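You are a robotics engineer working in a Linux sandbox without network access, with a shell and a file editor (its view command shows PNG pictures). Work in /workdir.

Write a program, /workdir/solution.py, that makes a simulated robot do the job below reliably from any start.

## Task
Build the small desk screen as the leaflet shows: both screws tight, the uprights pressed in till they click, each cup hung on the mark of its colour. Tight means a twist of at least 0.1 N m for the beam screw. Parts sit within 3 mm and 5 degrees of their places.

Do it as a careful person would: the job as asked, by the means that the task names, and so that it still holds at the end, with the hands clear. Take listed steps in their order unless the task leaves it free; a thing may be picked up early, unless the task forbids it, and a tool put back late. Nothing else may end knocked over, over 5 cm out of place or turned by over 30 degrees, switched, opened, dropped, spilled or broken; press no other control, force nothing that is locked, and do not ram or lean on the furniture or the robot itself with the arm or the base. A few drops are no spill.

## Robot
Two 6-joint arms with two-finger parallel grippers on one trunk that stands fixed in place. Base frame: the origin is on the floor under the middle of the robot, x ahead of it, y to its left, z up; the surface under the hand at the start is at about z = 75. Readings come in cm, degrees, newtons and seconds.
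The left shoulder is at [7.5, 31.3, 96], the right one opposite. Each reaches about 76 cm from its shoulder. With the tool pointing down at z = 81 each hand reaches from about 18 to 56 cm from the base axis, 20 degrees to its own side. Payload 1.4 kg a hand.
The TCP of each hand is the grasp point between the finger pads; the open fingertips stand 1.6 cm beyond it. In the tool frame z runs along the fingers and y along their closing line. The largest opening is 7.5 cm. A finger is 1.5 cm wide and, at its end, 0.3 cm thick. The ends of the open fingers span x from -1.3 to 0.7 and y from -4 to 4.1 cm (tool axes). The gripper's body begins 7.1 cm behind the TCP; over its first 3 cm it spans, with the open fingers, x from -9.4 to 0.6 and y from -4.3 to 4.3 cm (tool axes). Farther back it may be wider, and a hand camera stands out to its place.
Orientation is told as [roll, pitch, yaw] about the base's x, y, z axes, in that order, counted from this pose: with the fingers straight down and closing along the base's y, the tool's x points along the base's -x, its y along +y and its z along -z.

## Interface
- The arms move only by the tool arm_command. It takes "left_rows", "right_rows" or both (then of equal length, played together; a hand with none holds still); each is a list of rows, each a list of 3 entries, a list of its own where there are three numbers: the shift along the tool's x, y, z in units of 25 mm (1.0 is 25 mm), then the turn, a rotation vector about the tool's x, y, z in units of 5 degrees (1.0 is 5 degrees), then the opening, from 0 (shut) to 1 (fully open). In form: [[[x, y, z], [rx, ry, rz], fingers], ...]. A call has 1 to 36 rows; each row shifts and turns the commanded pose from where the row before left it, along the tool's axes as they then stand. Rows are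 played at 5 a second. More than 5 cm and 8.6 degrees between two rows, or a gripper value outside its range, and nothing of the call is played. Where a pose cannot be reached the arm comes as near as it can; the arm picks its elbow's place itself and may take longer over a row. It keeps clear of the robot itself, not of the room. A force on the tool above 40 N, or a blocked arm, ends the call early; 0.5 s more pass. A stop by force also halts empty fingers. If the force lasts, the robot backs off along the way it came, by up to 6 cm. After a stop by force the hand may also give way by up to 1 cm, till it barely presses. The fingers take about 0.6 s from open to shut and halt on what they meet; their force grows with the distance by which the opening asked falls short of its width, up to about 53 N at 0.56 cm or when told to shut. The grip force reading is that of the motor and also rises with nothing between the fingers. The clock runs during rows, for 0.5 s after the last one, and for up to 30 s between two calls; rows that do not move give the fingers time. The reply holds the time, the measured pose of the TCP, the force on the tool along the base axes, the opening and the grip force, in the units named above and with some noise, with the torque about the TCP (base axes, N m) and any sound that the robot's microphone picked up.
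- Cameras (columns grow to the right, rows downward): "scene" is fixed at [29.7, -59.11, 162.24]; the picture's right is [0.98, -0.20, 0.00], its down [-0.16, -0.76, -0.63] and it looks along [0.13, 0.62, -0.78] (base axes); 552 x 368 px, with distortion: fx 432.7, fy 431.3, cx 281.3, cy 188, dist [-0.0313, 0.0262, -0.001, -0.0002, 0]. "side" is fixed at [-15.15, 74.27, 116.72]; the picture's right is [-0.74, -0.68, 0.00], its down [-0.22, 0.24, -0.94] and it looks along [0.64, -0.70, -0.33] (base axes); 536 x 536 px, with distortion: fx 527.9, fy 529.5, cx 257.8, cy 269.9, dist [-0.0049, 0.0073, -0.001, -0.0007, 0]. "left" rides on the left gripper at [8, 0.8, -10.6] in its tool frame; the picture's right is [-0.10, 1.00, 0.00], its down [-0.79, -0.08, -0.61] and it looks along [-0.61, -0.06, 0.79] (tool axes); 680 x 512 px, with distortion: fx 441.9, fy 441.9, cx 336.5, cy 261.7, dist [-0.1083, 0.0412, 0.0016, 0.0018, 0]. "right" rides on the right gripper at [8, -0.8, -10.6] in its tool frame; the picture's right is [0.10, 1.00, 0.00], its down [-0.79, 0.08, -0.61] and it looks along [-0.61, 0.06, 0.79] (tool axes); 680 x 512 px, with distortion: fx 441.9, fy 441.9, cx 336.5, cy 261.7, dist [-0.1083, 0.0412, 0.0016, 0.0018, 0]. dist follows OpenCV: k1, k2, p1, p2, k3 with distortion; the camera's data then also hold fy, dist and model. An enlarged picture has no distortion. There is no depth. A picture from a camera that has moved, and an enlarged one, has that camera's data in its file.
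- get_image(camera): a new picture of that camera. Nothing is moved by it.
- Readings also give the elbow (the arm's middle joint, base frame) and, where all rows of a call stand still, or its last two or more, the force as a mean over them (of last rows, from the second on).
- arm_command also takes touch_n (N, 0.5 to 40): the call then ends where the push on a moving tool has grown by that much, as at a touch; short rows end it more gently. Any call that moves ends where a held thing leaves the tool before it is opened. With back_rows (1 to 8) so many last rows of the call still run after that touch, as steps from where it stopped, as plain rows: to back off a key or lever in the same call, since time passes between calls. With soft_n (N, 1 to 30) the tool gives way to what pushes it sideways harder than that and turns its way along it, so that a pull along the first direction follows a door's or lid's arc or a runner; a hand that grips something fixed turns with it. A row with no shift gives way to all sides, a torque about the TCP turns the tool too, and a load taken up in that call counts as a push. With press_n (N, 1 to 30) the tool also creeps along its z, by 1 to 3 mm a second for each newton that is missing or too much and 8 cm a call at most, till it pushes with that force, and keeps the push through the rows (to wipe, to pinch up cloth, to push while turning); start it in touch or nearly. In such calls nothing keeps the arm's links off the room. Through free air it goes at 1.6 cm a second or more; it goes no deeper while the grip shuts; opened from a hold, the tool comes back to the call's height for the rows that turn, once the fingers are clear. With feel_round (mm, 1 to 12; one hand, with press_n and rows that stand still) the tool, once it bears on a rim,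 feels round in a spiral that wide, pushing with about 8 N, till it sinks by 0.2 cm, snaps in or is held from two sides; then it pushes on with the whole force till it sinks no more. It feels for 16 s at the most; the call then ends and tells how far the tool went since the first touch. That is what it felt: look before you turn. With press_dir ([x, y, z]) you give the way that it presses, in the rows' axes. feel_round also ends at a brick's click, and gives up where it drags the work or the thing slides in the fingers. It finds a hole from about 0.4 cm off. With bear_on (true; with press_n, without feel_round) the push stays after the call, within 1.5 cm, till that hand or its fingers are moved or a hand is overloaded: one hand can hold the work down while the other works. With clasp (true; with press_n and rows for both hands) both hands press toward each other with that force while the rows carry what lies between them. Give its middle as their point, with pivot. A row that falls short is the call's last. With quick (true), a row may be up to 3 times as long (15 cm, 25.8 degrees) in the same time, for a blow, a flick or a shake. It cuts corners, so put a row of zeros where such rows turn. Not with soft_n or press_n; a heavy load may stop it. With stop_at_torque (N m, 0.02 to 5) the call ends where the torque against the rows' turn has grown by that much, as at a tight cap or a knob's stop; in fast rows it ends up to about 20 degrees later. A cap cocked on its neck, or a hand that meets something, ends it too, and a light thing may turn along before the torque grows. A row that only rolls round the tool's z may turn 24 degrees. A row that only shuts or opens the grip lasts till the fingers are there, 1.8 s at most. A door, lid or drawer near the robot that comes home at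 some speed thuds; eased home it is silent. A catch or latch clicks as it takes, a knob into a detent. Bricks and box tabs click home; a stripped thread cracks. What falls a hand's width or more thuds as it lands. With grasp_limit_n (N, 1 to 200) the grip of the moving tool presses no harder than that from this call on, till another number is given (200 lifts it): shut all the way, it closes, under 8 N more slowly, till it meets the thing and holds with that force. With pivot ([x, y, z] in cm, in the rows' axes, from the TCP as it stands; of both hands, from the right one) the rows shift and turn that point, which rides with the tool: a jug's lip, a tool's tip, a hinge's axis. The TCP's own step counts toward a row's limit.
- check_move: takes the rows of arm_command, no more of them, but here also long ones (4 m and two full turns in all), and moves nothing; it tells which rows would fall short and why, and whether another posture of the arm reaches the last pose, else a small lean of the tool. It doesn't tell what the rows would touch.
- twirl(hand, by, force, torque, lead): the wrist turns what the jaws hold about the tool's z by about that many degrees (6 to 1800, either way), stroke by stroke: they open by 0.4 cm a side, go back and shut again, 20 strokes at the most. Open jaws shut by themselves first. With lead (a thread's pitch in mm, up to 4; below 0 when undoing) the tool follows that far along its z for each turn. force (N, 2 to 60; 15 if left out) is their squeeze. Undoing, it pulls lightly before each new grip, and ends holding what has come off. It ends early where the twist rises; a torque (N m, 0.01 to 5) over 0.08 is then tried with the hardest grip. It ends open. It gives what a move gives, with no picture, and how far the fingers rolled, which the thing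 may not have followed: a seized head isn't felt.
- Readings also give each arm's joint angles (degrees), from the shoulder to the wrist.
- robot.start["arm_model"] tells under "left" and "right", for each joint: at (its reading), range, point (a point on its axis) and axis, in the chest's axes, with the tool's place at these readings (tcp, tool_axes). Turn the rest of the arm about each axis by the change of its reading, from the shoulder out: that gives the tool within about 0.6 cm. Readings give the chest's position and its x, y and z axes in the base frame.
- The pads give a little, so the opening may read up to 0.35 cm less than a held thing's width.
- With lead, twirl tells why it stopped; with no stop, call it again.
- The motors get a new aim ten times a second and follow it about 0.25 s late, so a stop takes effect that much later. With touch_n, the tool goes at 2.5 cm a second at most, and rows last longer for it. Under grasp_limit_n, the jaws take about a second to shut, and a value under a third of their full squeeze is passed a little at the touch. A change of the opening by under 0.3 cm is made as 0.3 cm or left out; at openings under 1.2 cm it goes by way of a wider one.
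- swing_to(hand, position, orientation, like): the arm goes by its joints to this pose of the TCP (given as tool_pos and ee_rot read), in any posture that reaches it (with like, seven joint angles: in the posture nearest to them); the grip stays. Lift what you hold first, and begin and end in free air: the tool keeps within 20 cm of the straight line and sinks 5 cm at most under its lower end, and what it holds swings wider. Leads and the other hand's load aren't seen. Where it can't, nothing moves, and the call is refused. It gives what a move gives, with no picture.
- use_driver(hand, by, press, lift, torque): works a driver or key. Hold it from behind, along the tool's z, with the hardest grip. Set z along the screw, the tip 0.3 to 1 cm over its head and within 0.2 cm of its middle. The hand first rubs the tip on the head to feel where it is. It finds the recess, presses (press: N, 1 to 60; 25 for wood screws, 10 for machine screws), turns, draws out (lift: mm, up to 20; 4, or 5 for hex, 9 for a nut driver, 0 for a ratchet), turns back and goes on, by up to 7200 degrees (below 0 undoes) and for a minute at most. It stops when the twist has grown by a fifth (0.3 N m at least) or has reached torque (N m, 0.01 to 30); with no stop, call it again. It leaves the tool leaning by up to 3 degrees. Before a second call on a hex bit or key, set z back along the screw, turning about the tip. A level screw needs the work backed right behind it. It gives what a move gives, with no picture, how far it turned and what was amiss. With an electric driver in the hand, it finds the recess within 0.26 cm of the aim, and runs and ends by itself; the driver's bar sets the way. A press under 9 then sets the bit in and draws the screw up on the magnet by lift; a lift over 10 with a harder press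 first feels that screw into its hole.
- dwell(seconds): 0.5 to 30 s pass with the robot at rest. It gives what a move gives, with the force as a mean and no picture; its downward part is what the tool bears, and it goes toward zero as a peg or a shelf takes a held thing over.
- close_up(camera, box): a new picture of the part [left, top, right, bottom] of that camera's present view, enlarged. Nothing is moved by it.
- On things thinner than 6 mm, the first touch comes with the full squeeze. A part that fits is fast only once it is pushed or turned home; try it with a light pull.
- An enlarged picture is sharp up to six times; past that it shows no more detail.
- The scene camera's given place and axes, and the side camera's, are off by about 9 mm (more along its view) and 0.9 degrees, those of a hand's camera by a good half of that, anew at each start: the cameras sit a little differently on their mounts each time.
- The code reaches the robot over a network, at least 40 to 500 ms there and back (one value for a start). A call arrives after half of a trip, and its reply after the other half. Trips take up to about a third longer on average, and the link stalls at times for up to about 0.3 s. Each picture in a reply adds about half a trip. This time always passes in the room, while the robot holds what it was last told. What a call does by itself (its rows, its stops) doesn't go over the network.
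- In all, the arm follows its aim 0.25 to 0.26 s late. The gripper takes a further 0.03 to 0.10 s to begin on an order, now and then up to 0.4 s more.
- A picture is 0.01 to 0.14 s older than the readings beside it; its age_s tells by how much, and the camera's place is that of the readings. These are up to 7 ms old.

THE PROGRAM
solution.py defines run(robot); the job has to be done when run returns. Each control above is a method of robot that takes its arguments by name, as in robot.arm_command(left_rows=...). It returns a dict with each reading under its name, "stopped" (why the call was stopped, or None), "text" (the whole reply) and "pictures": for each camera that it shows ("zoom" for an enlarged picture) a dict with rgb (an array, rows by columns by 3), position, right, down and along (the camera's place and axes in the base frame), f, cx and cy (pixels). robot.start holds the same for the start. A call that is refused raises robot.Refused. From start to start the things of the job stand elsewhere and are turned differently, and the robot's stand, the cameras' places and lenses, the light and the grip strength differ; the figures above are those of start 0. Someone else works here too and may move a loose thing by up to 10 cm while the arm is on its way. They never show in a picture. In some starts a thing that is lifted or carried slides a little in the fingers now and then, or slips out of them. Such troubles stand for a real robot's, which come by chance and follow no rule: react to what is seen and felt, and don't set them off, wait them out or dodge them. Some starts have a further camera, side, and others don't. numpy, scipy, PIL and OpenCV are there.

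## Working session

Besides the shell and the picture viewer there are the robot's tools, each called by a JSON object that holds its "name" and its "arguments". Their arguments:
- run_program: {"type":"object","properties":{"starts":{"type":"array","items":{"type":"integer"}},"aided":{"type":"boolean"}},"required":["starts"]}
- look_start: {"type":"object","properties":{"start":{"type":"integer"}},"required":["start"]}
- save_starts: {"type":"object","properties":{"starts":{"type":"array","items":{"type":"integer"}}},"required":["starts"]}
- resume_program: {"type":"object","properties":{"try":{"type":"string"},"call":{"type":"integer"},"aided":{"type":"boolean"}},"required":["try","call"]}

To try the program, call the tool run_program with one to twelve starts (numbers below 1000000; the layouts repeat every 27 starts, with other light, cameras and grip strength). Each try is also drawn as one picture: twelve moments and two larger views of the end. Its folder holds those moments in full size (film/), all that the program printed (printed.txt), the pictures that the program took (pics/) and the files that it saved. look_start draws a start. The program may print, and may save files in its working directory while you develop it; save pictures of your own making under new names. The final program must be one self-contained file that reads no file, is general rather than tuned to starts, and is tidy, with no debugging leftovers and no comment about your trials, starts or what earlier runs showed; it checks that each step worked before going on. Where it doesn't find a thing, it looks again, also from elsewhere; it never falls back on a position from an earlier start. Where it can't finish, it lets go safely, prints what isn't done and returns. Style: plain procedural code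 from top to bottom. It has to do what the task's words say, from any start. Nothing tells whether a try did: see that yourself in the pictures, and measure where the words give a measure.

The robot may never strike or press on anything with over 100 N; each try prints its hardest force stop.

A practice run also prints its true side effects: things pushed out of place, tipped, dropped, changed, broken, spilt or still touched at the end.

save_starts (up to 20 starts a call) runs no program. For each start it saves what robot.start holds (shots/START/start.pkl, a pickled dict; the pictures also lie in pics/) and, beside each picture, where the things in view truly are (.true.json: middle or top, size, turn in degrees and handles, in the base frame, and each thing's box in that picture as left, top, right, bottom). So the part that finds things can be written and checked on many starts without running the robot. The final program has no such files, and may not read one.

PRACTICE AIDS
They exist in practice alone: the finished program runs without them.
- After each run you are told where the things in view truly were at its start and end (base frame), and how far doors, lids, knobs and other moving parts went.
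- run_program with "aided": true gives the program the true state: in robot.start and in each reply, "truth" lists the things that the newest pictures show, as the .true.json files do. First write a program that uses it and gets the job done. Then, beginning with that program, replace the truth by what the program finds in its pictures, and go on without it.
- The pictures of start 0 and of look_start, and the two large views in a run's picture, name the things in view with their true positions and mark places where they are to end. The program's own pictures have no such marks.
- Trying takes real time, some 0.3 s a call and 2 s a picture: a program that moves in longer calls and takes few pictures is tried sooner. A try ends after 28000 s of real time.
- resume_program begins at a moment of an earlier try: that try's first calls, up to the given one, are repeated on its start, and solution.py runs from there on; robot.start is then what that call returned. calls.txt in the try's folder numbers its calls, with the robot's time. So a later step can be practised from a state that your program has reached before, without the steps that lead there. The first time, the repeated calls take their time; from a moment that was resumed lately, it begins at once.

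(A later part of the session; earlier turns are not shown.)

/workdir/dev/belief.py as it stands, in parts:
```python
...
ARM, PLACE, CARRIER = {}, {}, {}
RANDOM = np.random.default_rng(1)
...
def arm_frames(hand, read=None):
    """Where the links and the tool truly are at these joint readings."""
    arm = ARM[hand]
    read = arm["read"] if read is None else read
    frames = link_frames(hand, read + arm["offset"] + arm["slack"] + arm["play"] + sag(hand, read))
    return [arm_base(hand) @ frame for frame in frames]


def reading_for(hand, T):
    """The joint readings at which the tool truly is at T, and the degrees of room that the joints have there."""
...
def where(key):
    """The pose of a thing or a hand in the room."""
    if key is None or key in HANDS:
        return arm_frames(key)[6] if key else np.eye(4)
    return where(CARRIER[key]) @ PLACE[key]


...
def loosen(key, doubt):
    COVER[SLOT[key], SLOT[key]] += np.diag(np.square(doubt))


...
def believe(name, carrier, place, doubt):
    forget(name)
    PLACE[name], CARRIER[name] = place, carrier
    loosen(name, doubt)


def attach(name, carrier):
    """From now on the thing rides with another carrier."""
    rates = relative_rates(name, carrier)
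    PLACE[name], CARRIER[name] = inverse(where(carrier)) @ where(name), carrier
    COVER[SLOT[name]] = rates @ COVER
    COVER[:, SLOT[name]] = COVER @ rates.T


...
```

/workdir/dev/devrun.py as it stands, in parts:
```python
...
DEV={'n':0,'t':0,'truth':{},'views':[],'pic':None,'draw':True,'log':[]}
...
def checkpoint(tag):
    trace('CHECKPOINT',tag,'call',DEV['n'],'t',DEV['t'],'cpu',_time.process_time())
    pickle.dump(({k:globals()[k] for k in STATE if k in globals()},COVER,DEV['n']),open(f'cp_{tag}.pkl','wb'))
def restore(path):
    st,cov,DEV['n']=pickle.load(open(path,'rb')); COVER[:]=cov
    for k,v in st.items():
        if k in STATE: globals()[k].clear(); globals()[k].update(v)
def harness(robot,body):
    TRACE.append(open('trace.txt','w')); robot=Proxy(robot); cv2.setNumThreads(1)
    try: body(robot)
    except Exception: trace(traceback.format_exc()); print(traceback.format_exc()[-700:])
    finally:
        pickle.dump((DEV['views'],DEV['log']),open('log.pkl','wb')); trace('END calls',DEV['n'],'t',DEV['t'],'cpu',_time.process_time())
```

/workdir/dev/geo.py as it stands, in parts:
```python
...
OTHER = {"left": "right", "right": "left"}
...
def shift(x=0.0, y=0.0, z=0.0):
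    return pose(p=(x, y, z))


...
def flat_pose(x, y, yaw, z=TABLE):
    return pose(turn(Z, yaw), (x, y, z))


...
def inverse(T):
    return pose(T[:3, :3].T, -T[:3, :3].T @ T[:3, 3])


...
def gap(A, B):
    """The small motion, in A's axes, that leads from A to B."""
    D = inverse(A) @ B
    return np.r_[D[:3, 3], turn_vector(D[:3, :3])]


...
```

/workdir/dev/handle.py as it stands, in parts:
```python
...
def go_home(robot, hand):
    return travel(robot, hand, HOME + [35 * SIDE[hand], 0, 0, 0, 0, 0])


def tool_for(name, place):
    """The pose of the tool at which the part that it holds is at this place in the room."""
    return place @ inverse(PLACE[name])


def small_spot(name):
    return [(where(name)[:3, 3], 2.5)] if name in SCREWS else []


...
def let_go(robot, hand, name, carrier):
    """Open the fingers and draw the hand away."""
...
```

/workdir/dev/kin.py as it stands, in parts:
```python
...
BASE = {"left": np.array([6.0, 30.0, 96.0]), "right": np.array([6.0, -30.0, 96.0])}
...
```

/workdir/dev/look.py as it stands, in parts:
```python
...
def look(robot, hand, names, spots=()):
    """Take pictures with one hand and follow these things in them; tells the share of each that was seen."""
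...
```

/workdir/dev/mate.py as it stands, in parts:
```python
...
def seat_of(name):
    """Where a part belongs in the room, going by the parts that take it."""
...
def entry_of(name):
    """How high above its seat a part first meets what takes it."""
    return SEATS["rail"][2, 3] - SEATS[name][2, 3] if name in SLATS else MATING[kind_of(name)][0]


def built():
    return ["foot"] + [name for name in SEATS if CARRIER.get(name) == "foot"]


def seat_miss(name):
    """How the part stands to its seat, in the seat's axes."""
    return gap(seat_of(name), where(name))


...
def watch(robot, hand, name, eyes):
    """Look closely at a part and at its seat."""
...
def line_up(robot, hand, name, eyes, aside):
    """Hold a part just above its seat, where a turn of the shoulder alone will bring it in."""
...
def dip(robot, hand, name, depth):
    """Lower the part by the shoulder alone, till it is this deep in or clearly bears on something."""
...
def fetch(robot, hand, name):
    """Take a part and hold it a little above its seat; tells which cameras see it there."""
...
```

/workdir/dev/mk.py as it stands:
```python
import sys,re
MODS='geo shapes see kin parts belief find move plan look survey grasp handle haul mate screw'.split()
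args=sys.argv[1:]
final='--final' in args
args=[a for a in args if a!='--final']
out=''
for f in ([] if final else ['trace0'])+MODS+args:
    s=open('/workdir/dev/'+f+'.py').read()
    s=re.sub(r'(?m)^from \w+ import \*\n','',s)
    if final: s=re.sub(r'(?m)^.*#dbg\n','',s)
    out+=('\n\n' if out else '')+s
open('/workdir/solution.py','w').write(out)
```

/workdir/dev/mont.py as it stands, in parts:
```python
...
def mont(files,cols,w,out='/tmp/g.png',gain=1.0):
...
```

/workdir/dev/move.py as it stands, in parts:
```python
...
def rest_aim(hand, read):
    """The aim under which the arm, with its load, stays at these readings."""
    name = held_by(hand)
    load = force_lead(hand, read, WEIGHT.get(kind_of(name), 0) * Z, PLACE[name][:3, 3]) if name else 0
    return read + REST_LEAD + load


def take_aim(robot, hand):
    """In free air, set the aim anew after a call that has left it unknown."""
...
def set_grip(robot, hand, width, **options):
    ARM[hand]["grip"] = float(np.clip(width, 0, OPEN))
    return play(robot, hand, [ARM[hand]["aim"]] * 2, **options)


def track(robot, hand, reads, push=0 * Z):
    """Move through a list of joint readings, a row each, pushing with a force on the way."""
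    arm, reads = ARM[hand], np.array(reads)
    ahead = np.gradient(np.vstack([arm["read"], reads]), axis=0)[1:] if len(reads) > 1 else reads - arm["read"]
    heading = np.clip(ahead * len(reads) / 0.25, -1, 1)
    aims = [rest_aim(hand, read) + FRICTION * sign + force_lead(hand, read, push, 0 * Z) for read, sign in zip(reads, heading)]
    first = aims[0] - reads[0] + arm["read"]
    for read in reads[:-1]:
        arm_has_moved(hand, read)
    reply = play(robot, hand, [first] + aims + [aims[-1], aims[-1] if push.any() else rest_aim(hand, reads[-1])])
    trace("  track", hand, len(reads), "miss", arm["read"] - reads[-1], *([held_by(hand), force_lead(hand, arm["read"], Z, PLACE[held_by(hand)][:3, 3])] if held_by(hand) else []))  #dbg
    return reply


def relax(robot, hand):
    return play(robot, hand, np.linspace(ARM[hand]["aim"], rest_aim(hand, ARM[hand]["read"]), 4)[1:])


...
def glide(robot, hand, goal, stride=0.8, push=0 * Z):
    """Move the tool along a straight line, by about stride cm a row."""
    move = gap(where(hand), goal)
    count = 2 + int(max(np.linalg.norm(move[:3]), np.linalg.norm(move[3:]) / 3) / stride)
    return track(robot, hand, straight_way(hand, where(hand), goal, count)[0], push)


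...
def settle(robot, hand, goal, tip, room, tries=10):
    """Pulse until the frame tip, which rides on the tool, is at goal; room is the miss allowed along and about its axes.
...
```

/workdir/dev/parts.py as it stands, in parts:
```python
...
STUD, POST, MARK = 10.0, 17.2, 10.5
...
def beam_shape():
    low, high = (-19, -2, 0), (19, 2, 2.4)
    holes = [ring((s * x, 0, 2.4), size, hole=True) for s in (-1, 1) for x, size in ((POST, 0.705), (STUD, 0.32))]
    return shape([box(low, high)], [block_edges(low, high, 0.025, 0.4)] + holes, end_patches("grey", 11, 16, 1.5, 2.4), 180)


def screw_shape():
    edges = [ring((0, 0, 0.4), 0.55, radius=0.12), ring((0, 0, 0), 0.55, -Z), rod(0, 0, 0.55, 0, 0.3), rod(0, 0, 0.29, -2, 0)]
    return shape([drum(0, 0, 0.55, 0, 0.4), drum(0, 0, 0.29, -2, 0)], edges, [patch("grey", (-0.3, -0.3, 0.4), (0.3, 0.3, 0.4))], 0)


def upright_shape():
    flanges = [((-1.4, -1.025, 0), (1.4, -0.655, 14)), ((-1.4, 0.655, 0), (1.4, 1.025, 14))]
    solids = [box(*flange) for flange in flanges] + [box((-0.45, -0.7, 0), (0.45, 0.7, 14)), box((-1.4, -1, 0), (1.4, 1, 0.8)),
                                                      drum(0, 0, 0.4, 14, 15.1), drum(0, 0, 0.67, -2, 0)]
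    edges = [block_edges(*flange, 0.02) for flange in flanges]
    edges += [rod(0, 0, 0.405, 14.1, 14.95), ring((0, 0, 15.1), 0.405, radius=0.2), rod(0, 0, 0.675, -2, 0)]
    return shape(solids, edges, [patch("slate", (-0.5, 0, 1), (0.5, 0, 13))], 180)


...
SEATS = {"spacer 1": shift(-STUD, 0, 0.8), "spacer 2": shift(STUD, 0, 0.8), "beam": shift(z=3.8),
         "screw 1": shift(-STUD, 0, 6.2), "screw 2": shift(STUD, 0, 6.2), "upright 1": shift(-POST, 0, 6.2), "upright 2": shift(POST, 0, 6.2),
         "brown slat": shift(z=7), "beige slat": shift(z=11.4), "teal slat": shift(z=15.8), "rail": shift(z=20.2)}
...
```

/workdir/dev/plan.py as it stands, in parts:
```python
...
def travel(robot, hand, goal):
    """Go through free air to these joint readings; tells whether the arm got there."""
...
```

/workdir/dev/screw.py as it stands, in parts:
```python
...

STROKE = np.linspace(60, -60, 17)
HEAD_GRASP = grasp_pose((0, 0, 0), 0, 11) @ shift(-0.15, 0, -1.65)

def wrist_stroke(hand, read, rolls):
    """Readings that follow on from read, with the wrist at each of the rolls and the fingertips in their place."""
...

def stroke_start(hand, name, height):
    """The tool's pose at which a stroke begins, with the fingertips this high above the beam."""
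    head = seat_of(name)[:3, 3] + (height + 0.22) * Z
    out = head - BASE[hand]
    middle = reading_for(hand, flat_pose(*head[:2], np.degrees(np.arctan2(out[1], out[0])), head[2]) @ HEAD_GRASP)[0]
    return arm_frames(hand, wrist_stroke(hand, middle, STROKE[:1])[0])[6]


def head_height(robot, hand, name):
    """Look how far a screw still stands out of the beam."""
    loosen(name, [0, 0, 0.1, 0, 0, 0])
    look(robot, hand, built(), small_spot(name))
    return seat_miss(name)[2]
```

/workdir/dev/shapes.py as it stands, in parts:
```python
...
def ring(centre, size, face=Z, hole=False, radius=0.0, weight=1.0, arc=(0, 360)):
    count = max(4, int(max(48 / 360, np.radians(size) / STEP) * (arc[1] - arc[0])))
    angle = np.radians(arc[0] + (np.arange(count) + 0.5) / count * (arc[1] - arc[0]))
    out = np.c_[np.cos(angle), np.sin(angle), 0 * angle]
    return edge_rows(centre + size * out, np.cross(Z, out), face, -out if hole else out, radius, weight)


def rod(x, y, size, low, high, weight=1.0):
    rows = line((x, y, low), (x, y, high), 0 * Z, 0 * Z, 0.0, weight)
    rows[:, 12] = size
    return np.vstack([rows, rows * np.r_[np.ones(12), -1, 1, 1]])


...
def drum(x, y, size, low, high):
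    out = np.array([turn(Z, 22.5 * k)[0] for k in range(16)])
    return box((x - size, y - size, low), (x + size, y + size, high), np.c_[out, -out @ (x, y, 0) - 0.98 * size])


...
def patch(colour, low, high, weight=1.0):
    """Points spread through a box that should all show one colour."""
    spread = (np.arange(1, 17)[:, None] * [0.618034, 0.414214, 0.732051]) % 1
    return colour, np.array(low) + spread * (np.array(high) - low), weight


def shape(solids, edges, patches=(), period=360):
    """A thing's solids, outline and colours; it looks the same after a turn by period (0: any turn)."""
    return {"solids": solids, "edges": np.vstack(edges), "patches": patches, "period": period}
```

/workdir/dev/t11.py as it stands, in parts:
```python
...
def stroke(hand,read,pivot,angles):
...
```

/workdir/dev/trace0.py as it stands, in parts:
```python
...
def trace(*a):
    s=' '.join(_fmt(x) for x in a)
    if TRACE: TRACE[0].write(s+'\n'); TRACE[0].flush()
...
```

```bash
cd /workdir/dev; W=170 ./tv 026 CHECKPOINT | sed 's/screw 1 \[.*//'
```

```text
  travel right [-35.00 0.00 105.00 65.00 0.00 0.00] corners 2
  track right 27 miss [0.02 -0.10 0.07 -0.21 0.39 -0.16]
  track left 8 miss [0.01 0.52 0.07 -0.13 0.01 -0.01]
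  travel left [-25.80 41.69 75.00 56.03 11.15 60.00] corners 3
  track left 19 miss [-0.11 -0.28 -0.21 0.26 -0.24 -0.47]
  track left 7 miss [-0.08 -0.12 -0.25 0.49 -0.04 -0.09]
   settle left [0.01 0.03 -0.02 -0.42 -0.28 0.21] 2
  track left 16 miss [-0.14 0.07 0.06 -0.13 -0.00 0.18]
STROKE 0 h 0.39 ((80.90 15.00)) w 0.95 0.95 tq [0.05 -0.04 0.06] tip [0.02 -0.02 0.34]
  track left 16 miss [0.04 0.04 -0.10 -0.23 -0.39 -0.72]
   settle left [0.04 0.08 -0.00 -0.33 -0.45 0.85] 2
  track left 16 miss [-0.05 -0.00 0.20 -0.22 0.00 0.49]
STROKE 1 h 0.38 ((80.80 -103.00)) w 0.95 0.95 tq [0.08 -0.03 0.04] tip [0.01 0.00 0.30]
  track left 16 miss [0.03 -0.01 -0.10 -0.27 -0.45 -0.61]
   settle left [-0.01 -0.05 -0.00 -0.64 -0.31 0.75] 2
  track left 16 miss [0.02 -0.05 0.18 -0.21 -0.20 0.41]
STROKE 2 h 0.36 ((80.80 138.00)) w 0.95 0.95 tq [0.05 -0.01 0.07] tip [0.02 0.00 0.27]
  track left 16 miss [-0.05 0.07 -0.13 -0.08 -0.25 -0.64]
   settle left [0.02 0.08 -0.01 -0.42 -0.33 0.87] 2
  track left 16 miss [-0.04 -0.03 0.18 -0.18 0.04 0.31]
STROKE 3 h 0.35 ((80.80 19.00)) w 0.95 0.95 tq [0.10 0.00 0.08] tip [-0.03 -0.03 0.28]
  track left 16 miss [0.03 0.06 -0.18 -0.06 -0.46 -0.87]
   settle left [0.04 0.03 -0.01 -0.55 -0.39 1.05] 2
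  track left 16 miss [-0.02 0.02 0.08 -0.17 -0.11 0.57]
STROKE 4 h 0.31 ((80.70 -102.00)) w 0.95 0.95 tq [0.09 0.00 0.08] tip [-0.00 0.01 0.30]
  track left 16 miss [0.03 0.09 -0.17 -0.26 -0.38 -0.69]
   settle left [0.05 0.01 0.05 -0.81 -0.46 0.97] 3
  track left 16 miss [0.08 -0.02 0.19 -0.24 -0.21 0.40]
STROKE 5 h 0.27 ((80.70 138.00)) w 0.95 0.95 tq [0.07 -0.05 0.08] tip [0.03 0.00 0.12]
  track left 16 miss [-0.06 0.00 -0.11 -0.48 -0.43 -0.50]
   settle left [0.07 0.06 -0.01 -0.72 -0.43 0.64] 3
  track left 16 miss [0.01 0.09 0.02 -0.06 0.08 0.30]
STROKE 6 h 0.23 ((80.70 19.00)) w 0.95 0.95 tq [0.09 -0.02 0.07] tip [0.01 -0.05 0.14]
  track left 16 miss [0.03 0.04 -0.17 -0.26 -0.16 -0.82]
   settle left [-0.05 0.09 -0.02 -0.64 -0.32 0.99] 1
  track left 16 miss [0.00 0.03 0.09 -0.17 -0.13 0.51]
STROKE 7 h 0.19 ((80.60 -103.00)) w 0.95 0.95 tq [0.06 0.00 0.06] tip [-0.01 -0.00 0.18]
  track left 16 miss [0.07 0.02 -0.11 -0.18 -0.45 -0.70]
   settle left [0.05 -0.03 -0.02 -1.00 -0.50 1.02] 2
  track left 16 miss [0.06 0.08 0.06 -0.14 -0.05 0.23]
STROKE 8 h 0.16 ((80.60 138.00)) w 0.95 0.95 tq [0.08 -0.02 0.02] tip [-0.03 -0.02 0.13]
  track left 16 miss [0.03 -0.01 -0.09 -0.08 -0.40 -0.81]
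   settle left [0.07 0.11 0.01 -0.61 -0.67 1.11] 2
  track left 16 miss [0.02 0.01 0.16 -0.19 0.34 0.29]
STROKE 9 h 0.13 ((80.60 18.00)) w 0.95 0.95 tq [0.10 -0.04 0.05] tip [-0.07 -0.11 0.11]
  track left 16 miss [-0.01 0.04 -0.15 0.31 -0.64 -0.59]
   settle left [0.06 0.03 0.02 -1.03 -0.50 0.87] 3
  track left 16 miss [0.03 0.02 0.04 -0.16 -0.05 0.31]
STROKE 10 h 0.10 ((80.50 -103.00)) w 0.95 0.95 tq [0.07 -0.11 0.07] tip [-0.00 -0.04 0.14]
  track left 16 miss [-0.04 0.02 -0.08 0.24 -0.58 -0.73]
   settle left [-0.08 0.08 -0.01 -0.93 -0.20 0.99] 3
  track left 16 miss [-0.02 0.02 0.10 -0.24 -0.29 0.51]
STROKE 11 h 0.06 ((80.50 137.00)) w 0.95 0.95 tq [0.12 -0.08 0.06] tip [0.02 0.03 0.13]
  track left 16 miss [-0.02 0.07 -0.12 0.21 -0.64 -0.82]
   settle left [0.04 0.02 -0.00 -1.09 -0.46 1.19] 5
  track left 16 miss [0.04 -0.03 0.19 -0.11 0.34 0.17]
STROKE 12 h 0.02 ((80.50 20.00)) w 0.92 0.89 tq [0.08 -0.04 0.04] tip [-0.06 -0.14 0.13]
  track left 16 miss [-0.04 0.06 -0.13 0.30 -0.56 -0.70]
   settle left [-0.05 0.05 0.02 -0.99 -0.25 0.88] 3
  track left 16 miss [0.06 0.04 0.05 -0.17 -0.39 0.23]
STROKE 13 h 0.22 ((80.40 -103.00)) w 0.92 0.89 tq [0.05 -0.02 0.08] tip [0.01 0.03 0.16]
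  track left 16 miss [0.05 0.03 -0.10 -0.15 -0.54 -0.78]
   settle left [-0.03 0.08 0.01 -0.94 -0.35 1.09] 2
  track left 16 miss [-0.12 0.05 0.09 -0.17 0.01 0.69]
STROKE 14 h -0.04 ((80.40 137.00)) w 0.92 0.92 tq [0.05 -0.05 0.06] tip [0.01 -0.01 0.15]
  track left 16 miss [0.05 0.01 -0.08 -0.11 -0.31 -0.88]
   settle left [0.06 0.04 -0.01 -1.12 -0.53 1.19] 3
  track left 16 miss [-0.00 0.08 0.08 -0.19 0.38 1.41]
STROKE 15 h -0.08 ((80.40 50.00)) w 0.92 0.92 tq [0.06 -0.12 0.24] tip [-0.05 -0.11 0.13]
  track left 16 miss [-0.08 0.05 -0.17 0.43 -0.60 -0.70]
   settle left [0.04 -0.03 -0.00 -1.38 -0.50 1.01] 2
  track left 16 miss [-0.03 0.04 0.01 -0.02 -0.02 0.77]
STROKE 16 h 0.15 ((80.40 48.00)) w 0.89 0.92 tq [0.03 -0.09 0.10] tip [-0.03 -0.07 0.16]
  track left 16 miss [0.02 0.02 -0.06 -0.02 -0.39 -0.62]
   settle left [0.03 -0.06 -0.04 -1.44 -0.46 0.71] 2
  track left 16 miss [-0.04 0.08 -0.01 -0.09 -0.02 1.48]
STROKE 17 h -0.08 ((80.40 47.00)) w 0.92 0.92 tq [0.02 -0.08 0.18] tip [0.01 -0.10 0.14]
  track left 16 miss [0.03 0.04 -0.14 -0.42 -0.38 -0.59]
   settle left [-0.08 0.04 -0.04 -1.27 -0.33 0.93] 2
  track left 16 miss [-0.01 0.03 0.04 0.02 -0.12 1.00]
STROKE 18 h -0.10 ((80.40 47.00)) w 0.89 0.92 tq [0.02 -0.01 0.17] tip [-0.02 -0.05 0.18]
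  track left 16 miss [0.01 0.07 -0.11 -0.09 -0.56 -0.67]
   settle left [-0.02 0.05 -0.04 -1.20 -0.55 0.99] 2
  track left 16 miss [0.10 0.07 0.06 -0.15 0.01 1.19]
STROKE 19 h -0.10 ((80.40 46.00)) w 0.89 0.92 tq [0.03 -0.08 0.23] tip [0.02 -0.06 0.14]
  track left 16 miss [-0.00 0.07 -0.19 -0.25 -0.35 -0.61]
END calls 616 t 973.80 cpu 15.82
```

```bash
cd /workdir/dev; python3 - <<'EOF'
s=open('move.py').read()
s=s.replace("def track(robot, hand, reads, push=0 * Z):","def track(robot, hand, reads, push=0 * Z, **options):").replace("if push.any() else rest_aim(hand, reads[-1])])","if push.any() else rest_aim(hand, reads[-1])], **options)")
open('move.py','w').write(s)
EOF
grep "CHECKPOINT s1[0-4]" ../runs/026_start0/trace.txt
cat > x1.py <<'EOF'
def screws_truth():
    t=DEV['truth']; t=t.get('things',t) if isinstance(t,dict) else t
    return [(x['centre'][2],x['yaw']) for x in t if x['name']=='beam screw' and x['centre'][2]>79]
def body(robot):
    restore('/workdir/runs/026_start0/cp_s11.pkl')
    hand,name='left','screw 1'
    for k,tq in enumerate([0.05,0.08,0.1,0.12,0.12,0.12,0.15,0.2,0.25,0.3,0.4,0.5]):
        h=head_height(robot,hand,name)
        goal=stroke_start(hand,name,0.05); tip=inverse(goal)@shift(*(goal@inverse(HEAD_GRASP))[:3,3])
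        settle(robot,hand,goal@tip,tip,[0.12,0.12,0.06,3,3,10])
        r=set_grip(robot,hand,0); w=ARM[hand]['width']; f=r[hand+'_finger_force']
        reads=wrist_stroke(hand,ARM[hand]['read'],STROKE[1:])
        r=track(robot,hand,reads,-2*Z,stop_at_torque=tq)
        trace('STROKE',k,tq,'h',h,screws_truth(),'w',w,f,ARM[hand]['width'],'j6',ARM[hand]['read'][5],'tq',np.array(r[hand+'_ft_torque']),'tip',gap(seat_of(name),where(hand)@inverse(HEAD_GRASP))[:3])
        set_grip(robot,hand,2.6)
        take_aim(robot,hand)
        track(robot,hand,wrist_stroke(hand,ARM[hand]['read'],np.linspace(ARM[hand]['read'][5],60,17)[1:]))
        take_aim(robot,hand)
def run(robot): harness(robot,body)
EOF
python3 mk.py devrun x1
```

```text
CHECKPOINT s10 call 529 t 831.50 cpu 8.57
CHECKPOINT s11 call 539 t 847.40 cpu 9.18
CHECKPOINT s12 call 551 t 865.50 cpu 9.88
CHECKPOINT s13 call 561 t 881.60 cpu 10.77
CHECKPOINT s14 call 570 t 896.80 cpu 11.65
```

{"name": "resume_program", "arguments": {"try": "026_start0", "call": 539, "aided": true}}

```text
start 0: the program ran to its end; ended at 1052 s after 126 calls; force stops 1, the hardest at 40 N; side effects: none; picture: runs/027_start0/film.png
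truly, at the start (base frame, cm): screen foot middle [61.5, 7.0, 77.4], turned -90.0 degrees; round spacer middle [72.6, 31.4, 76.5], turned -164.0 degrees; round spacer middle [63.0, 36.4, 76.5], turned -167.0 degrees; short beam middle [42.4, -13.1, 76.2], turned -84.0 degrees; felt slat middle [34.7, 29.9, 77.8], turned -92.0 degrees; felt slat middle [38.5, 29.8, 77.8], turned -92.0 degrees; felt slat middle [30.9, 30.0, 77.8], turned -92.0 degrees; top rail middle [33.5, -12.7, 75.7], turned -92.0 degrees; pen cup middle [53.1, -14.9, 79.4], turned -84.0 degrees; clip cup middle [52.9, -22.1, 77.7], turned -92.0 degrees; note cup middle [52.6, -33.1, 78.4], turned -83.0 degrees; beam screw middle [49.5, 32.5, 77.2], turned 172.0 degrees; grooved upright middle [53.8, 41.5, 84.5], turned -98.0 degrees; beam screw middle [49.0, 28.5, 77.2], turned 172.0 degrees; grooved upright middle [53.0, 35.5, 84.5], turned -98.0 degrees; slat rest middle [34.7, 29.9, 76.0], turned -92.0 degrees
truly, at the end (base frame, cm): screen foot middle [38.8, 4.1, 77.4], turned -140.0 degrees; round spacer middle [46.4, 10.5, 77.3], turned 75.0 degrees; round spacer middle [31.1, -2.3, 77.3], turned 78.0 degrees; short beam middle [38.8, 4.1, 80.0], turned -140.0 degrees; felt slat middle [34.7, 29.9, 77.8], turned -92.0 degrees; felt slat middle [38.5, 29.8, 77.8], turned -92.0 degrees; felt slat middle [30.9, 30.0, 77.8], turned -92.0 degrees; top rail middle [26.2, -31.1, 75.7], turned -86.0 degrees; pen cup middle [54.9, -43.8, 79.4], turned -89.0 degrees; clip cup middle [52.9, -22.1, 77.7], turned -92.0 degrees; note cup middle [52.6, -33.1, 78.4], turned -83.0 degrees; beam screw middle [49.5, 32.5, 77.2], turned 172.0 degrees; grooved upright middle [53.8, 41.5, 84.5], turned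 -98.0 degrees; beam screw middle [46.5, 10.5, 80.4], turned 46.0 degrees; grooved upright middle [53.0, 35.5, 84.5], turned -98.0 degrees; slat rest middle [34.7, 29.9, 76.0], turned -92.0 degrees
```

```bash
cd /workdir/dev; W=220 ./tv 027 "CHECKPOINT\|track\|settle\|STOPPED"
```

```text
REPLY 547 arm_command stopped in row 15 (left hand): the torque grew by the amount asked; the commanded pose is now the measured one
STROKE 0 0.05 h 0.02 ((80.50 40.00)) w 0.92 52.90 0.92 j6 -37.98 tq [-0.01 -0.01 -0.07] tip [0.02 -0.04 0.17]
STROKE 1 0.08 h 0.01 ((80.40 -79.00)) w 0.92 52.70 0.92 j6 -59.83 tq [0.07 -0.07 0.07] tip [-0.00 -0.02 0.12]
STROKE 2 0.10 h -0.03 ((80.40 160.00)) w 0.89 52.60 0.89 j6 -59.61 tq [0.08 0.01 0.07] tip [-0.02 -0.05 0.14]
REPLY 580 arm_command stopped in row 13 (left hand): the torque grew by the amount asked; the commanded pose is now the measured one
STROKE 3 0.12 h -0.08 ((80.40 83.00)) w 0.92 52.30 0.89 j6 -14.80 tq [-0.01 0.09 -0.10] tip [0.02 -0.03 0.18]
REPLY 591 arm_command stopped in row 5 (left hand): the torque grew by the amount asked; the commanded pose is now the measured one
STROKE 4 0.12 h -0.08 ((80.40 82.00)) w 0.92 52.30 0.89 j6 41.80 tq [-0.05 0.01 -0.13] tip [0.06 -0.07 0.18]
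REPLY 603 arm_command stopped in row 5 (left hand): the torque grew by the amount asked; the commanded pose is now the measured one
STROKE 5 0.12 h -0.10 ((80.40 81.00)) w 0.92 53.10 0.89 j6 40.42 tq [-0.04 -0.06 -0.15] tip [-0.06 0.01 0.16]
REPLY 613 arm_command stopped in row 13 (left hand): the torque grew by the amount asked; the commanded pose is now the measured one
STROKE 6 0.15 h -0.10 ((80.40 68.00)) w 0.92 52.90 0.92 j6 -21.20 tq [0.01 0.05 -0.15] tip [0.06 -0.05 0.18]
STROKE 7 0.20 h -0.09 ((80.40 51.00)) w 0.89 52.80 0.92 j6 -59.60 tq [0.02 -0.07 0.12] tip [0.10 -0.05 0.12]
REPLY 632 arm_command stopped in row 18 (left hand): the held thing left the tool; the commanded pose is now the measured one
STROKE 8 0.25 h -0.12 ((80.40 49.00)) w 0.89 52.80 0.00 j6 -58.80 tq [0.05 -0.09 0.05] tip [-0.10 -0.10 0.36]
STROKE 9 0.30 h -0.29 ((80.40 47.00)) w 0.92 52.80 0.92 j6 -58.99 tq [0.06 -0.07 0.19] tip [0.14 0.09 0.20]
REPLY 650 arm_command stops so far: 1, the hardest at 40 N | stopped in row 16 (left hand): the force on the tool passed its limit at 40 N (the readings are from after the stop); the commanded pose is now the measured on
STROKE 10 0.40 h -0.15 ((80.40 46.00)) w 0.92 53.50 0.00 j6 -34.00 tq [-0.02 -0.03 -0.04] tip [0.12 -0.33 0.65]
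REPLY 651 arm_command stops so far: 1, the hardest at 40 N
REPLY 652 swing_to stops so far: 1, the hardest at 40 N
REPLY 653 arm_command stops so far: 1, the hardest at 40 N
REPLY 654 swing_to stops so far: 1, the hardest at 40 N
REPLY 657 arm_command stops so far: 1, the hardest at 40 N
REPLY 658 arm_command stops so far: 1, the hardest at 40 N
REPLY 659 arm_command stops so far: 1, the hardest at 40 N
REPLY 660 arm_command stops so far: 1, the hardest at 40 N
REPLY 661 arm_command stops so far: 1, the hardest at 40 N | stopped in row 19 (left hand): the held thing left the tool; the commanded pose is now the measured one
STROKE 11 0.50 h -0.12 ((80.40 46.00)) w 0.92 53.00 0.00 j6 -59.23 tq [0.06 -0.07 0.05] tip [-0.16 -0.03 0.44]
REPLY 662 arm_command stops so far: 1, the hardest at 40 N
REPLY 663 swing_to stops so far: 1, the hardest at 40 N
REPLY 664 arm_command stops so far: 1, the hardest at 40 N
REPLY 665 swing_to stops so far: 1, the hardest at 40 N
END calls 665 t 1051.70 cpu 11.24
```

```bash
cd /workdir/dev; python3 -c "
import mont,glob
f=sorted(glob.glob('/workdir/runs/024_start0/pics/*zoom.png')); print([x[-12:] for x in f])
g=sorted(glob.glob('/workdir/runs/026_start0/pics/*zoom.png')); o=sorted(glob.glob('/workdir/runs/026_start0/ov*'))
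import cv2
def crop(p,s=0.55):
    im=cv2.imread(p); h,w=im.shape[:2]; a=int(w*(1-s)/2); b=int(h*(1-s)/2); return im[b:h-b,a:w-a]
mont.mont([crop(x) for x in [f[2],f[4],f[6],g[1],g[15],o[31]]],3,560,gain=1.3)"
```

```text
['412_zoom.png', '418_zoom.png', '421_zoom.png', '438_zoom.png', '444_zoom.png', '446_zoom.png', '451_zoom.png', '453_zoom.png', '459_zoom.png', '461_zoom.png', '464_zoom.png', '466_zoom.png']
```

View /tmp/g.png

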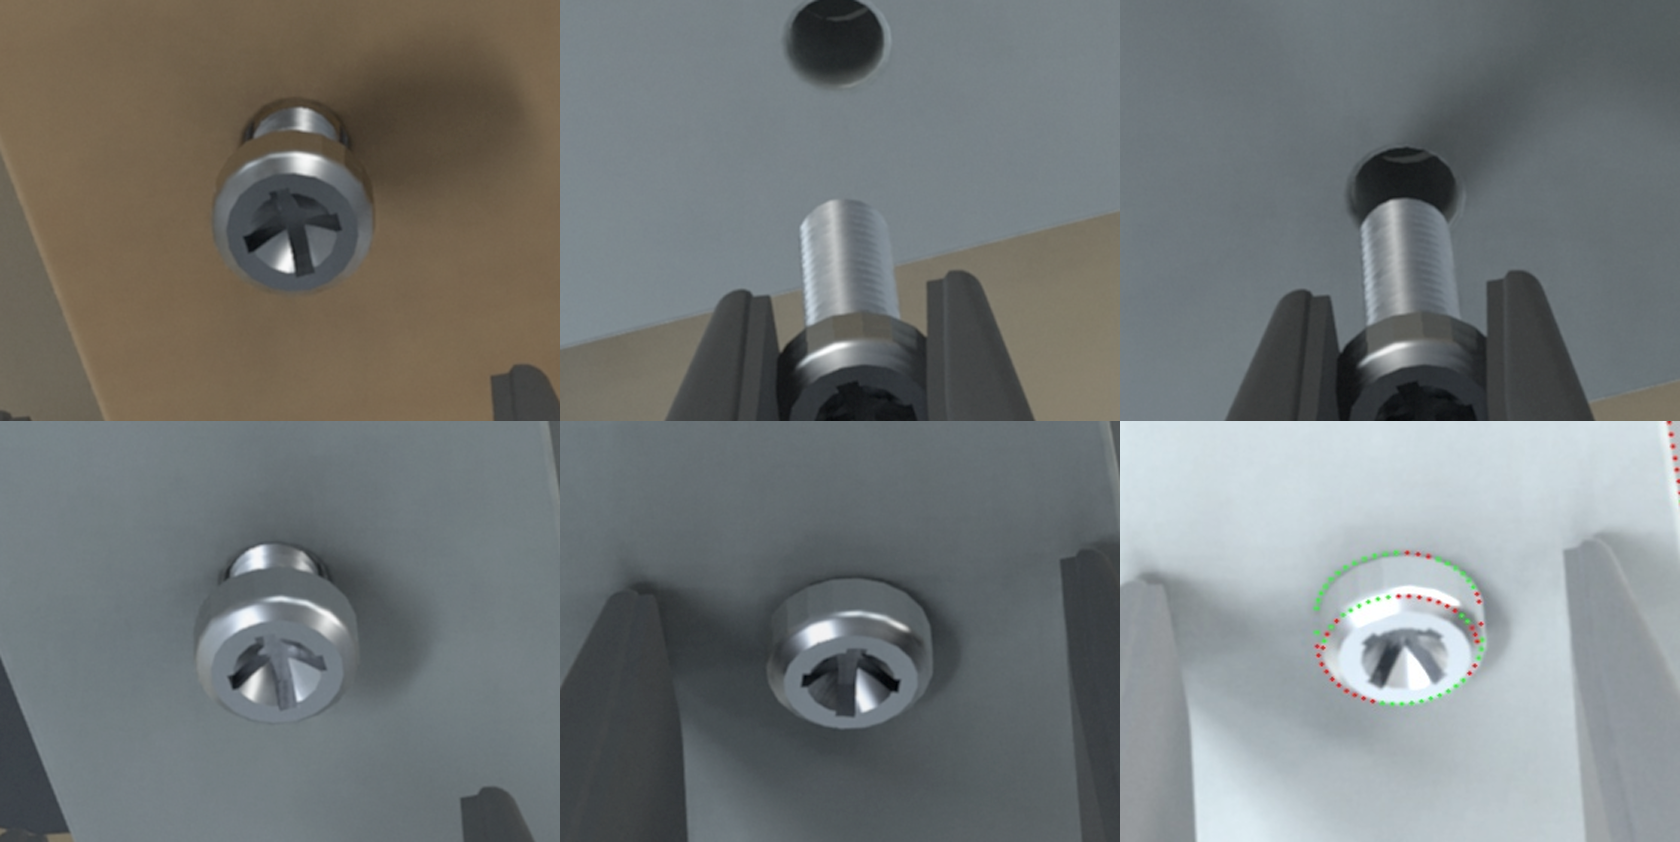

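```bash
cd /workdir/dev; python3 - <<'EOF'
s=open('parts.py').read()
old=s[s.index("def screw_shape():"):s.index("def upright_shape")]
new='''def screw_shape():
    edges = [ring((0, 0, 0.41), 0.43), ring((0, 0, 0.29), 0.55, weight=0.5), ring((0, 0, 0), 0.55, -Z), rod(0, 0, 0.55, 0, 0.3),
             rod(0, 0, 0.29, -1.95, 0), ring((0, 0, -2), 0.29, -Z, radius=0.1)]
    solids = [drum(0, 0, 0.55, 0, 0.29), drum(0, 0, 0.43, 0, 0.41), drum(0, 0, 0.29, -2, 0)]
    return shape(solids, edges, [patch("grey", (-0.3, -0.3, 0.4), (0.3, 0.3, 0.4))], 0)


'''
s=s.replace(old,new).replace("(STUD, 0.32)","(STUD, 0.34)")
open('parts.py','w').write(s)
s=open('screw.py').read()
s=s.replace("STROKE = np.linspace(60, -60, 17)\n","SNUG = 0.125\n")
s=s[:s.index("def stroke_start")]+'''def stroke_start(hand, name, height, roll):
    """The tool's pose at which a stroke begins, with the fingertips this high above the beam."""
    head = seat_of(name)[:3, 3] + (height + 0.22) * Z
    out = head - BASE[hand]
    middle = reading_for(hand, flat_pose(*head[:2], np.degrees(np.arctan2(out[1], out[0])), head[2]) @ HEAD_GRASP)[0]
    return arm_frames(hand, wrist_stroke(hand, middle, [roll])[0])[6]


def roll_to(robot, hand, roll, push=0 * Z, **options):
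    read = ARM[hand]["read"]
    return track(robot, hand, wrist_stroke(hand, read, np.linspace(read[5], roll, 3 + int(abs(roll - read[5]) / 8))[1:]), push, **options)


def head_height(robot, hand, name):
    """Look how far a screw still stands out of the beam."""
    loosen(name, [0, 0, 0.05, 0, 0, 0])
    look(robot, hand, built(), small_spot(name))
    return seat_miss(name)[2]


def turn_head(robot, hand, name, half, **options):
    """Pinch the head and turn it by twice the angle half; tells whether the twist ended the stroke."""
    roll_to(robot, hand, half)
    take_aim(robot, hand)
    goal = stroke_start(hand, name, max(head_height(robot, hand, name) - 0.3, 0.03), half)
    tip = inverse(goal) @ shift(*(goal @ inverse(HEAD_GRASP))[:3, 3])
    settle(robot, hand, goal @ tip, tip, [0.12, 0.12, 0.06, 3, 3, 10])
    set_grip(robot, hand, 0)
    twisted = False
    if 0.75 < ARM[hand]["width"] < 1.2:
        before = ARM[hand]["read"][5]
        reply = roll_to(robot, hand, -half, -3.5 * Z, **options)
        twisted = "torque" in (reply["stopped"] or "") and ARM[hand]["width"] > 0.75
        PLACE[name] = PLACE[name] @ shift(z=-np.clip((before - ARM[hand]["read"][5]) / 3600, 0, max(seat_miss(name)[2], 0)))
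        trace("STROKE", half, "h", seat_miss(name)[2], screws_truth(), "w", ARM[hand]["width"], "j6", ARM[hand]["read"][5], reply["stopped"], "tip", gap(seat_of(name), where(hand) @ inverse(HEAD_GRASP))[:3])  #dbg
    if not ARM[hand].pop("lost", False):
        relax(robot, hand)
    set_grip(robot, hand, 2.6)
    take_aim(robot, hand)
    return twisted


def tighten(robot, hand, name):
    """Turn a screw down till it is snug, give it a little more, and check that it then resists at once."""
    ARM[hand]["grip"] = 2.6
    if not travel(robot, hand, reading_for(hand, stroke_start(hand, name, 2.5, 60))[0]):
        return False
    glide(robot, hand, stroke_start(hand, name, head_height(robot, hand, name), 60), 0.4)
    tight = False
    for _ in range(32):
        if turn_head(robot, hand, name, 60, stop_at_torque=SNUG) and seat_miss(name)[2] < 0.2:
            turn_head(robot, hand, name, 20)
            tight = turn_head(robot, hand, name, 25, stop_at_torque=SNUG)
        if tight:
            break
    glide(robot, hand, shift(z=3) @ where(hand), 0.6)
    return tight
'''
open('screw.py','w').write(s)
s=open('devrun.py').read()
s+='''def truth_list():
    t=DEV['truth']; return t.get('things',t) if isinstance(t,dict) else t
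def screws_truth():
    return [(x['centre'][2],x['yaw']) for x in truth_list() if x['name']=='beam screw' and x['centre'][2]>79]
'''
open('devrun.py','w').write(s)
s=open('mate.py').read()
s+='''

def enter(robot, hand, name, eyes):
    """Bring the tip of a part into its seat, trying a little to one side or another where it bears on the rim."""
    for attempt in range(8):
        aside = RANDOM.normal(size=3) * [1, 1, 0] * 0.06 * (attempt > 1)
        lined = line_up(robot, hand, name, eyes, aside)
        dip(robot, hand, name, 0.35)
        watch(robot, hand, name, eyes)
        trace("ENTER", name, attempt, lined, seat_miss(name))  #dbg
        if seat_miss(name)[2] < entry_of(name) - 0.15:
            return True
    return False


def lower(robot, hand, name, height, force):
    """Lower a part that has entered its seat till it is this high above it."""
    for _ in range(4 + int(entry_of(name) / 1.2)):
        now = seat_miss(name)[2]
        if now < height + 0.1:
            break
        glide(robot, hand, tool_for(name, shift(z=max(now - 1.5, height - 0.1)) @ seat_of(name)), 0.3, -force * Z)
        trace("LOWER", seat_miss(name))  #dbg
'''
open('mate.py','w').write(s)
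EOF
cat > x1.py <<'EOF'
def put_screw(robot,hand,name):
    eyes=fetch(robot,hand,name)
    if not enter(robot,hand,name,eyes): return False
    lower(robot,hand,name,0.6,2)
    go_home(robot,OTHER[hand])
    let_go(robot,hand,name,'foot')
    believe(name,'beam',inverse(SEATS['beam'])@SEATS[name]@shift(z=0.52),[0.02,0.02,0.1,0.5,0.5,0.1]); attach(name,'foot')
    checkpoint('in_'+name)
    print(name,tighten(robot,hand,name))
    checkpoint('done_'+name)
    return True
def body(robot):
    restore('/workdir/runs/023_start0/cp_done_beam.pkl')
    go_home(robot,'right')
    put_screw(robot,'left','screw 1') and put_screw(robot,'left','screw 2')
def run(robot): harness(robot,body)
EOF
python3 mk.py devrun x1
```

```text
(no output)
```

{"name": "resume_program", "arguments": {"try": "023_start0", "call": 366, "aided": true}}

```text
start 0: the program ran to its end; ended at 1949 s after 907 calls; force stops 0; side effects: none; picture: runs/028_start0/film.png
truly, at the start (base frame, cm): screen foot middle [61.5, 7.0, 77.4], turned -90.0 degrees; round spacer middle [72.6, 31.4, 76.5], turned -164.0 degrees; round spacer middle [63.0, 36.4, 76.5], turned -167.0 degrees; short beam middle [42.4, -13.1, 76.2], turned -84.0 degrees; felt slat middle [34.7, 29.9, 77.8], turned -92.0 degrees; felt slat middle [38.5, 29.8, 77.8], turned -92.0 degrees; felt slat middle [30.9, 30.0, 77.8], turned -92.0 degrees; top rail middle [33.5, -12.7, 75.7], turned -92.0 degrees; pen cup middle [53.1, -14.9, 79.4], turned -84.0 degrees; clip cup middle [52.9, -22.1, 77.7], turned -92.0 degrees; note cup middle [52.6, -33.1, 78.4], turned -83.0 degrees; beam screw middle [49.5, 32.5, 77.2], turned 172.0 degrees; grooved upright middle [53.8, 41.5, 84.5], turned -98.0 degrees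; beam screw middle [49.0, 28.5, 77.2], turned 172.0 degrees; grooved upright middle [53.0, 35.5, 84.5], turned -98.0 degrees; slat rest middle [34.7, 29.9, 76.0], turned -92.0 degrees
truly, at the end (base frame, cm): screen foot middle [38.8, 4.1, 77.4], turned -140.0 degrees; round spacer middle [46.4, 10.5, 77.3], turned 75.0 degrees; round spacer middle [31.0, -2.3, 77.3], turned 78.0 degrees; short beam middle [38.8, 4.1, 80.0], turned -140.0 degrees; felt slat middle [34.7, 29.9, 77.8], turned -92.0 degrees; felt slat middle [38.5, 29.8, 77.8], turned -92.0 degrees; felt slat middle [30.9, 30.0, 77.8], turned -92.0 degrees; top rail middle [26.2, -31.1, 75.7], turned -86.0 degrees; pen cup middle [54.9, -43.8, 79.4], turned -89.0 degrees; clip cup middle [52.9, -22.1, 77.7], turned -92.0 degrees; note cup middle [52.6, -33.1, 78.4], turned -83.0 degrees; beam screw middle [31.0, -2.3, 80.4], turned 136.0 degrees; grooved upright middle [53.8, 41.5, 84.5], turned -98.0 degrees; beam screw middle [46.5, 10.5, 80.4], turned 58.0 degrees; grooved upright middle [53.0, 35.5, 84.5], turned -98.0 degrees; slat rest middle [34.7, 29.9, 76.0], turned -92.0 degrees
screw 1 True
screw 2 False
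```

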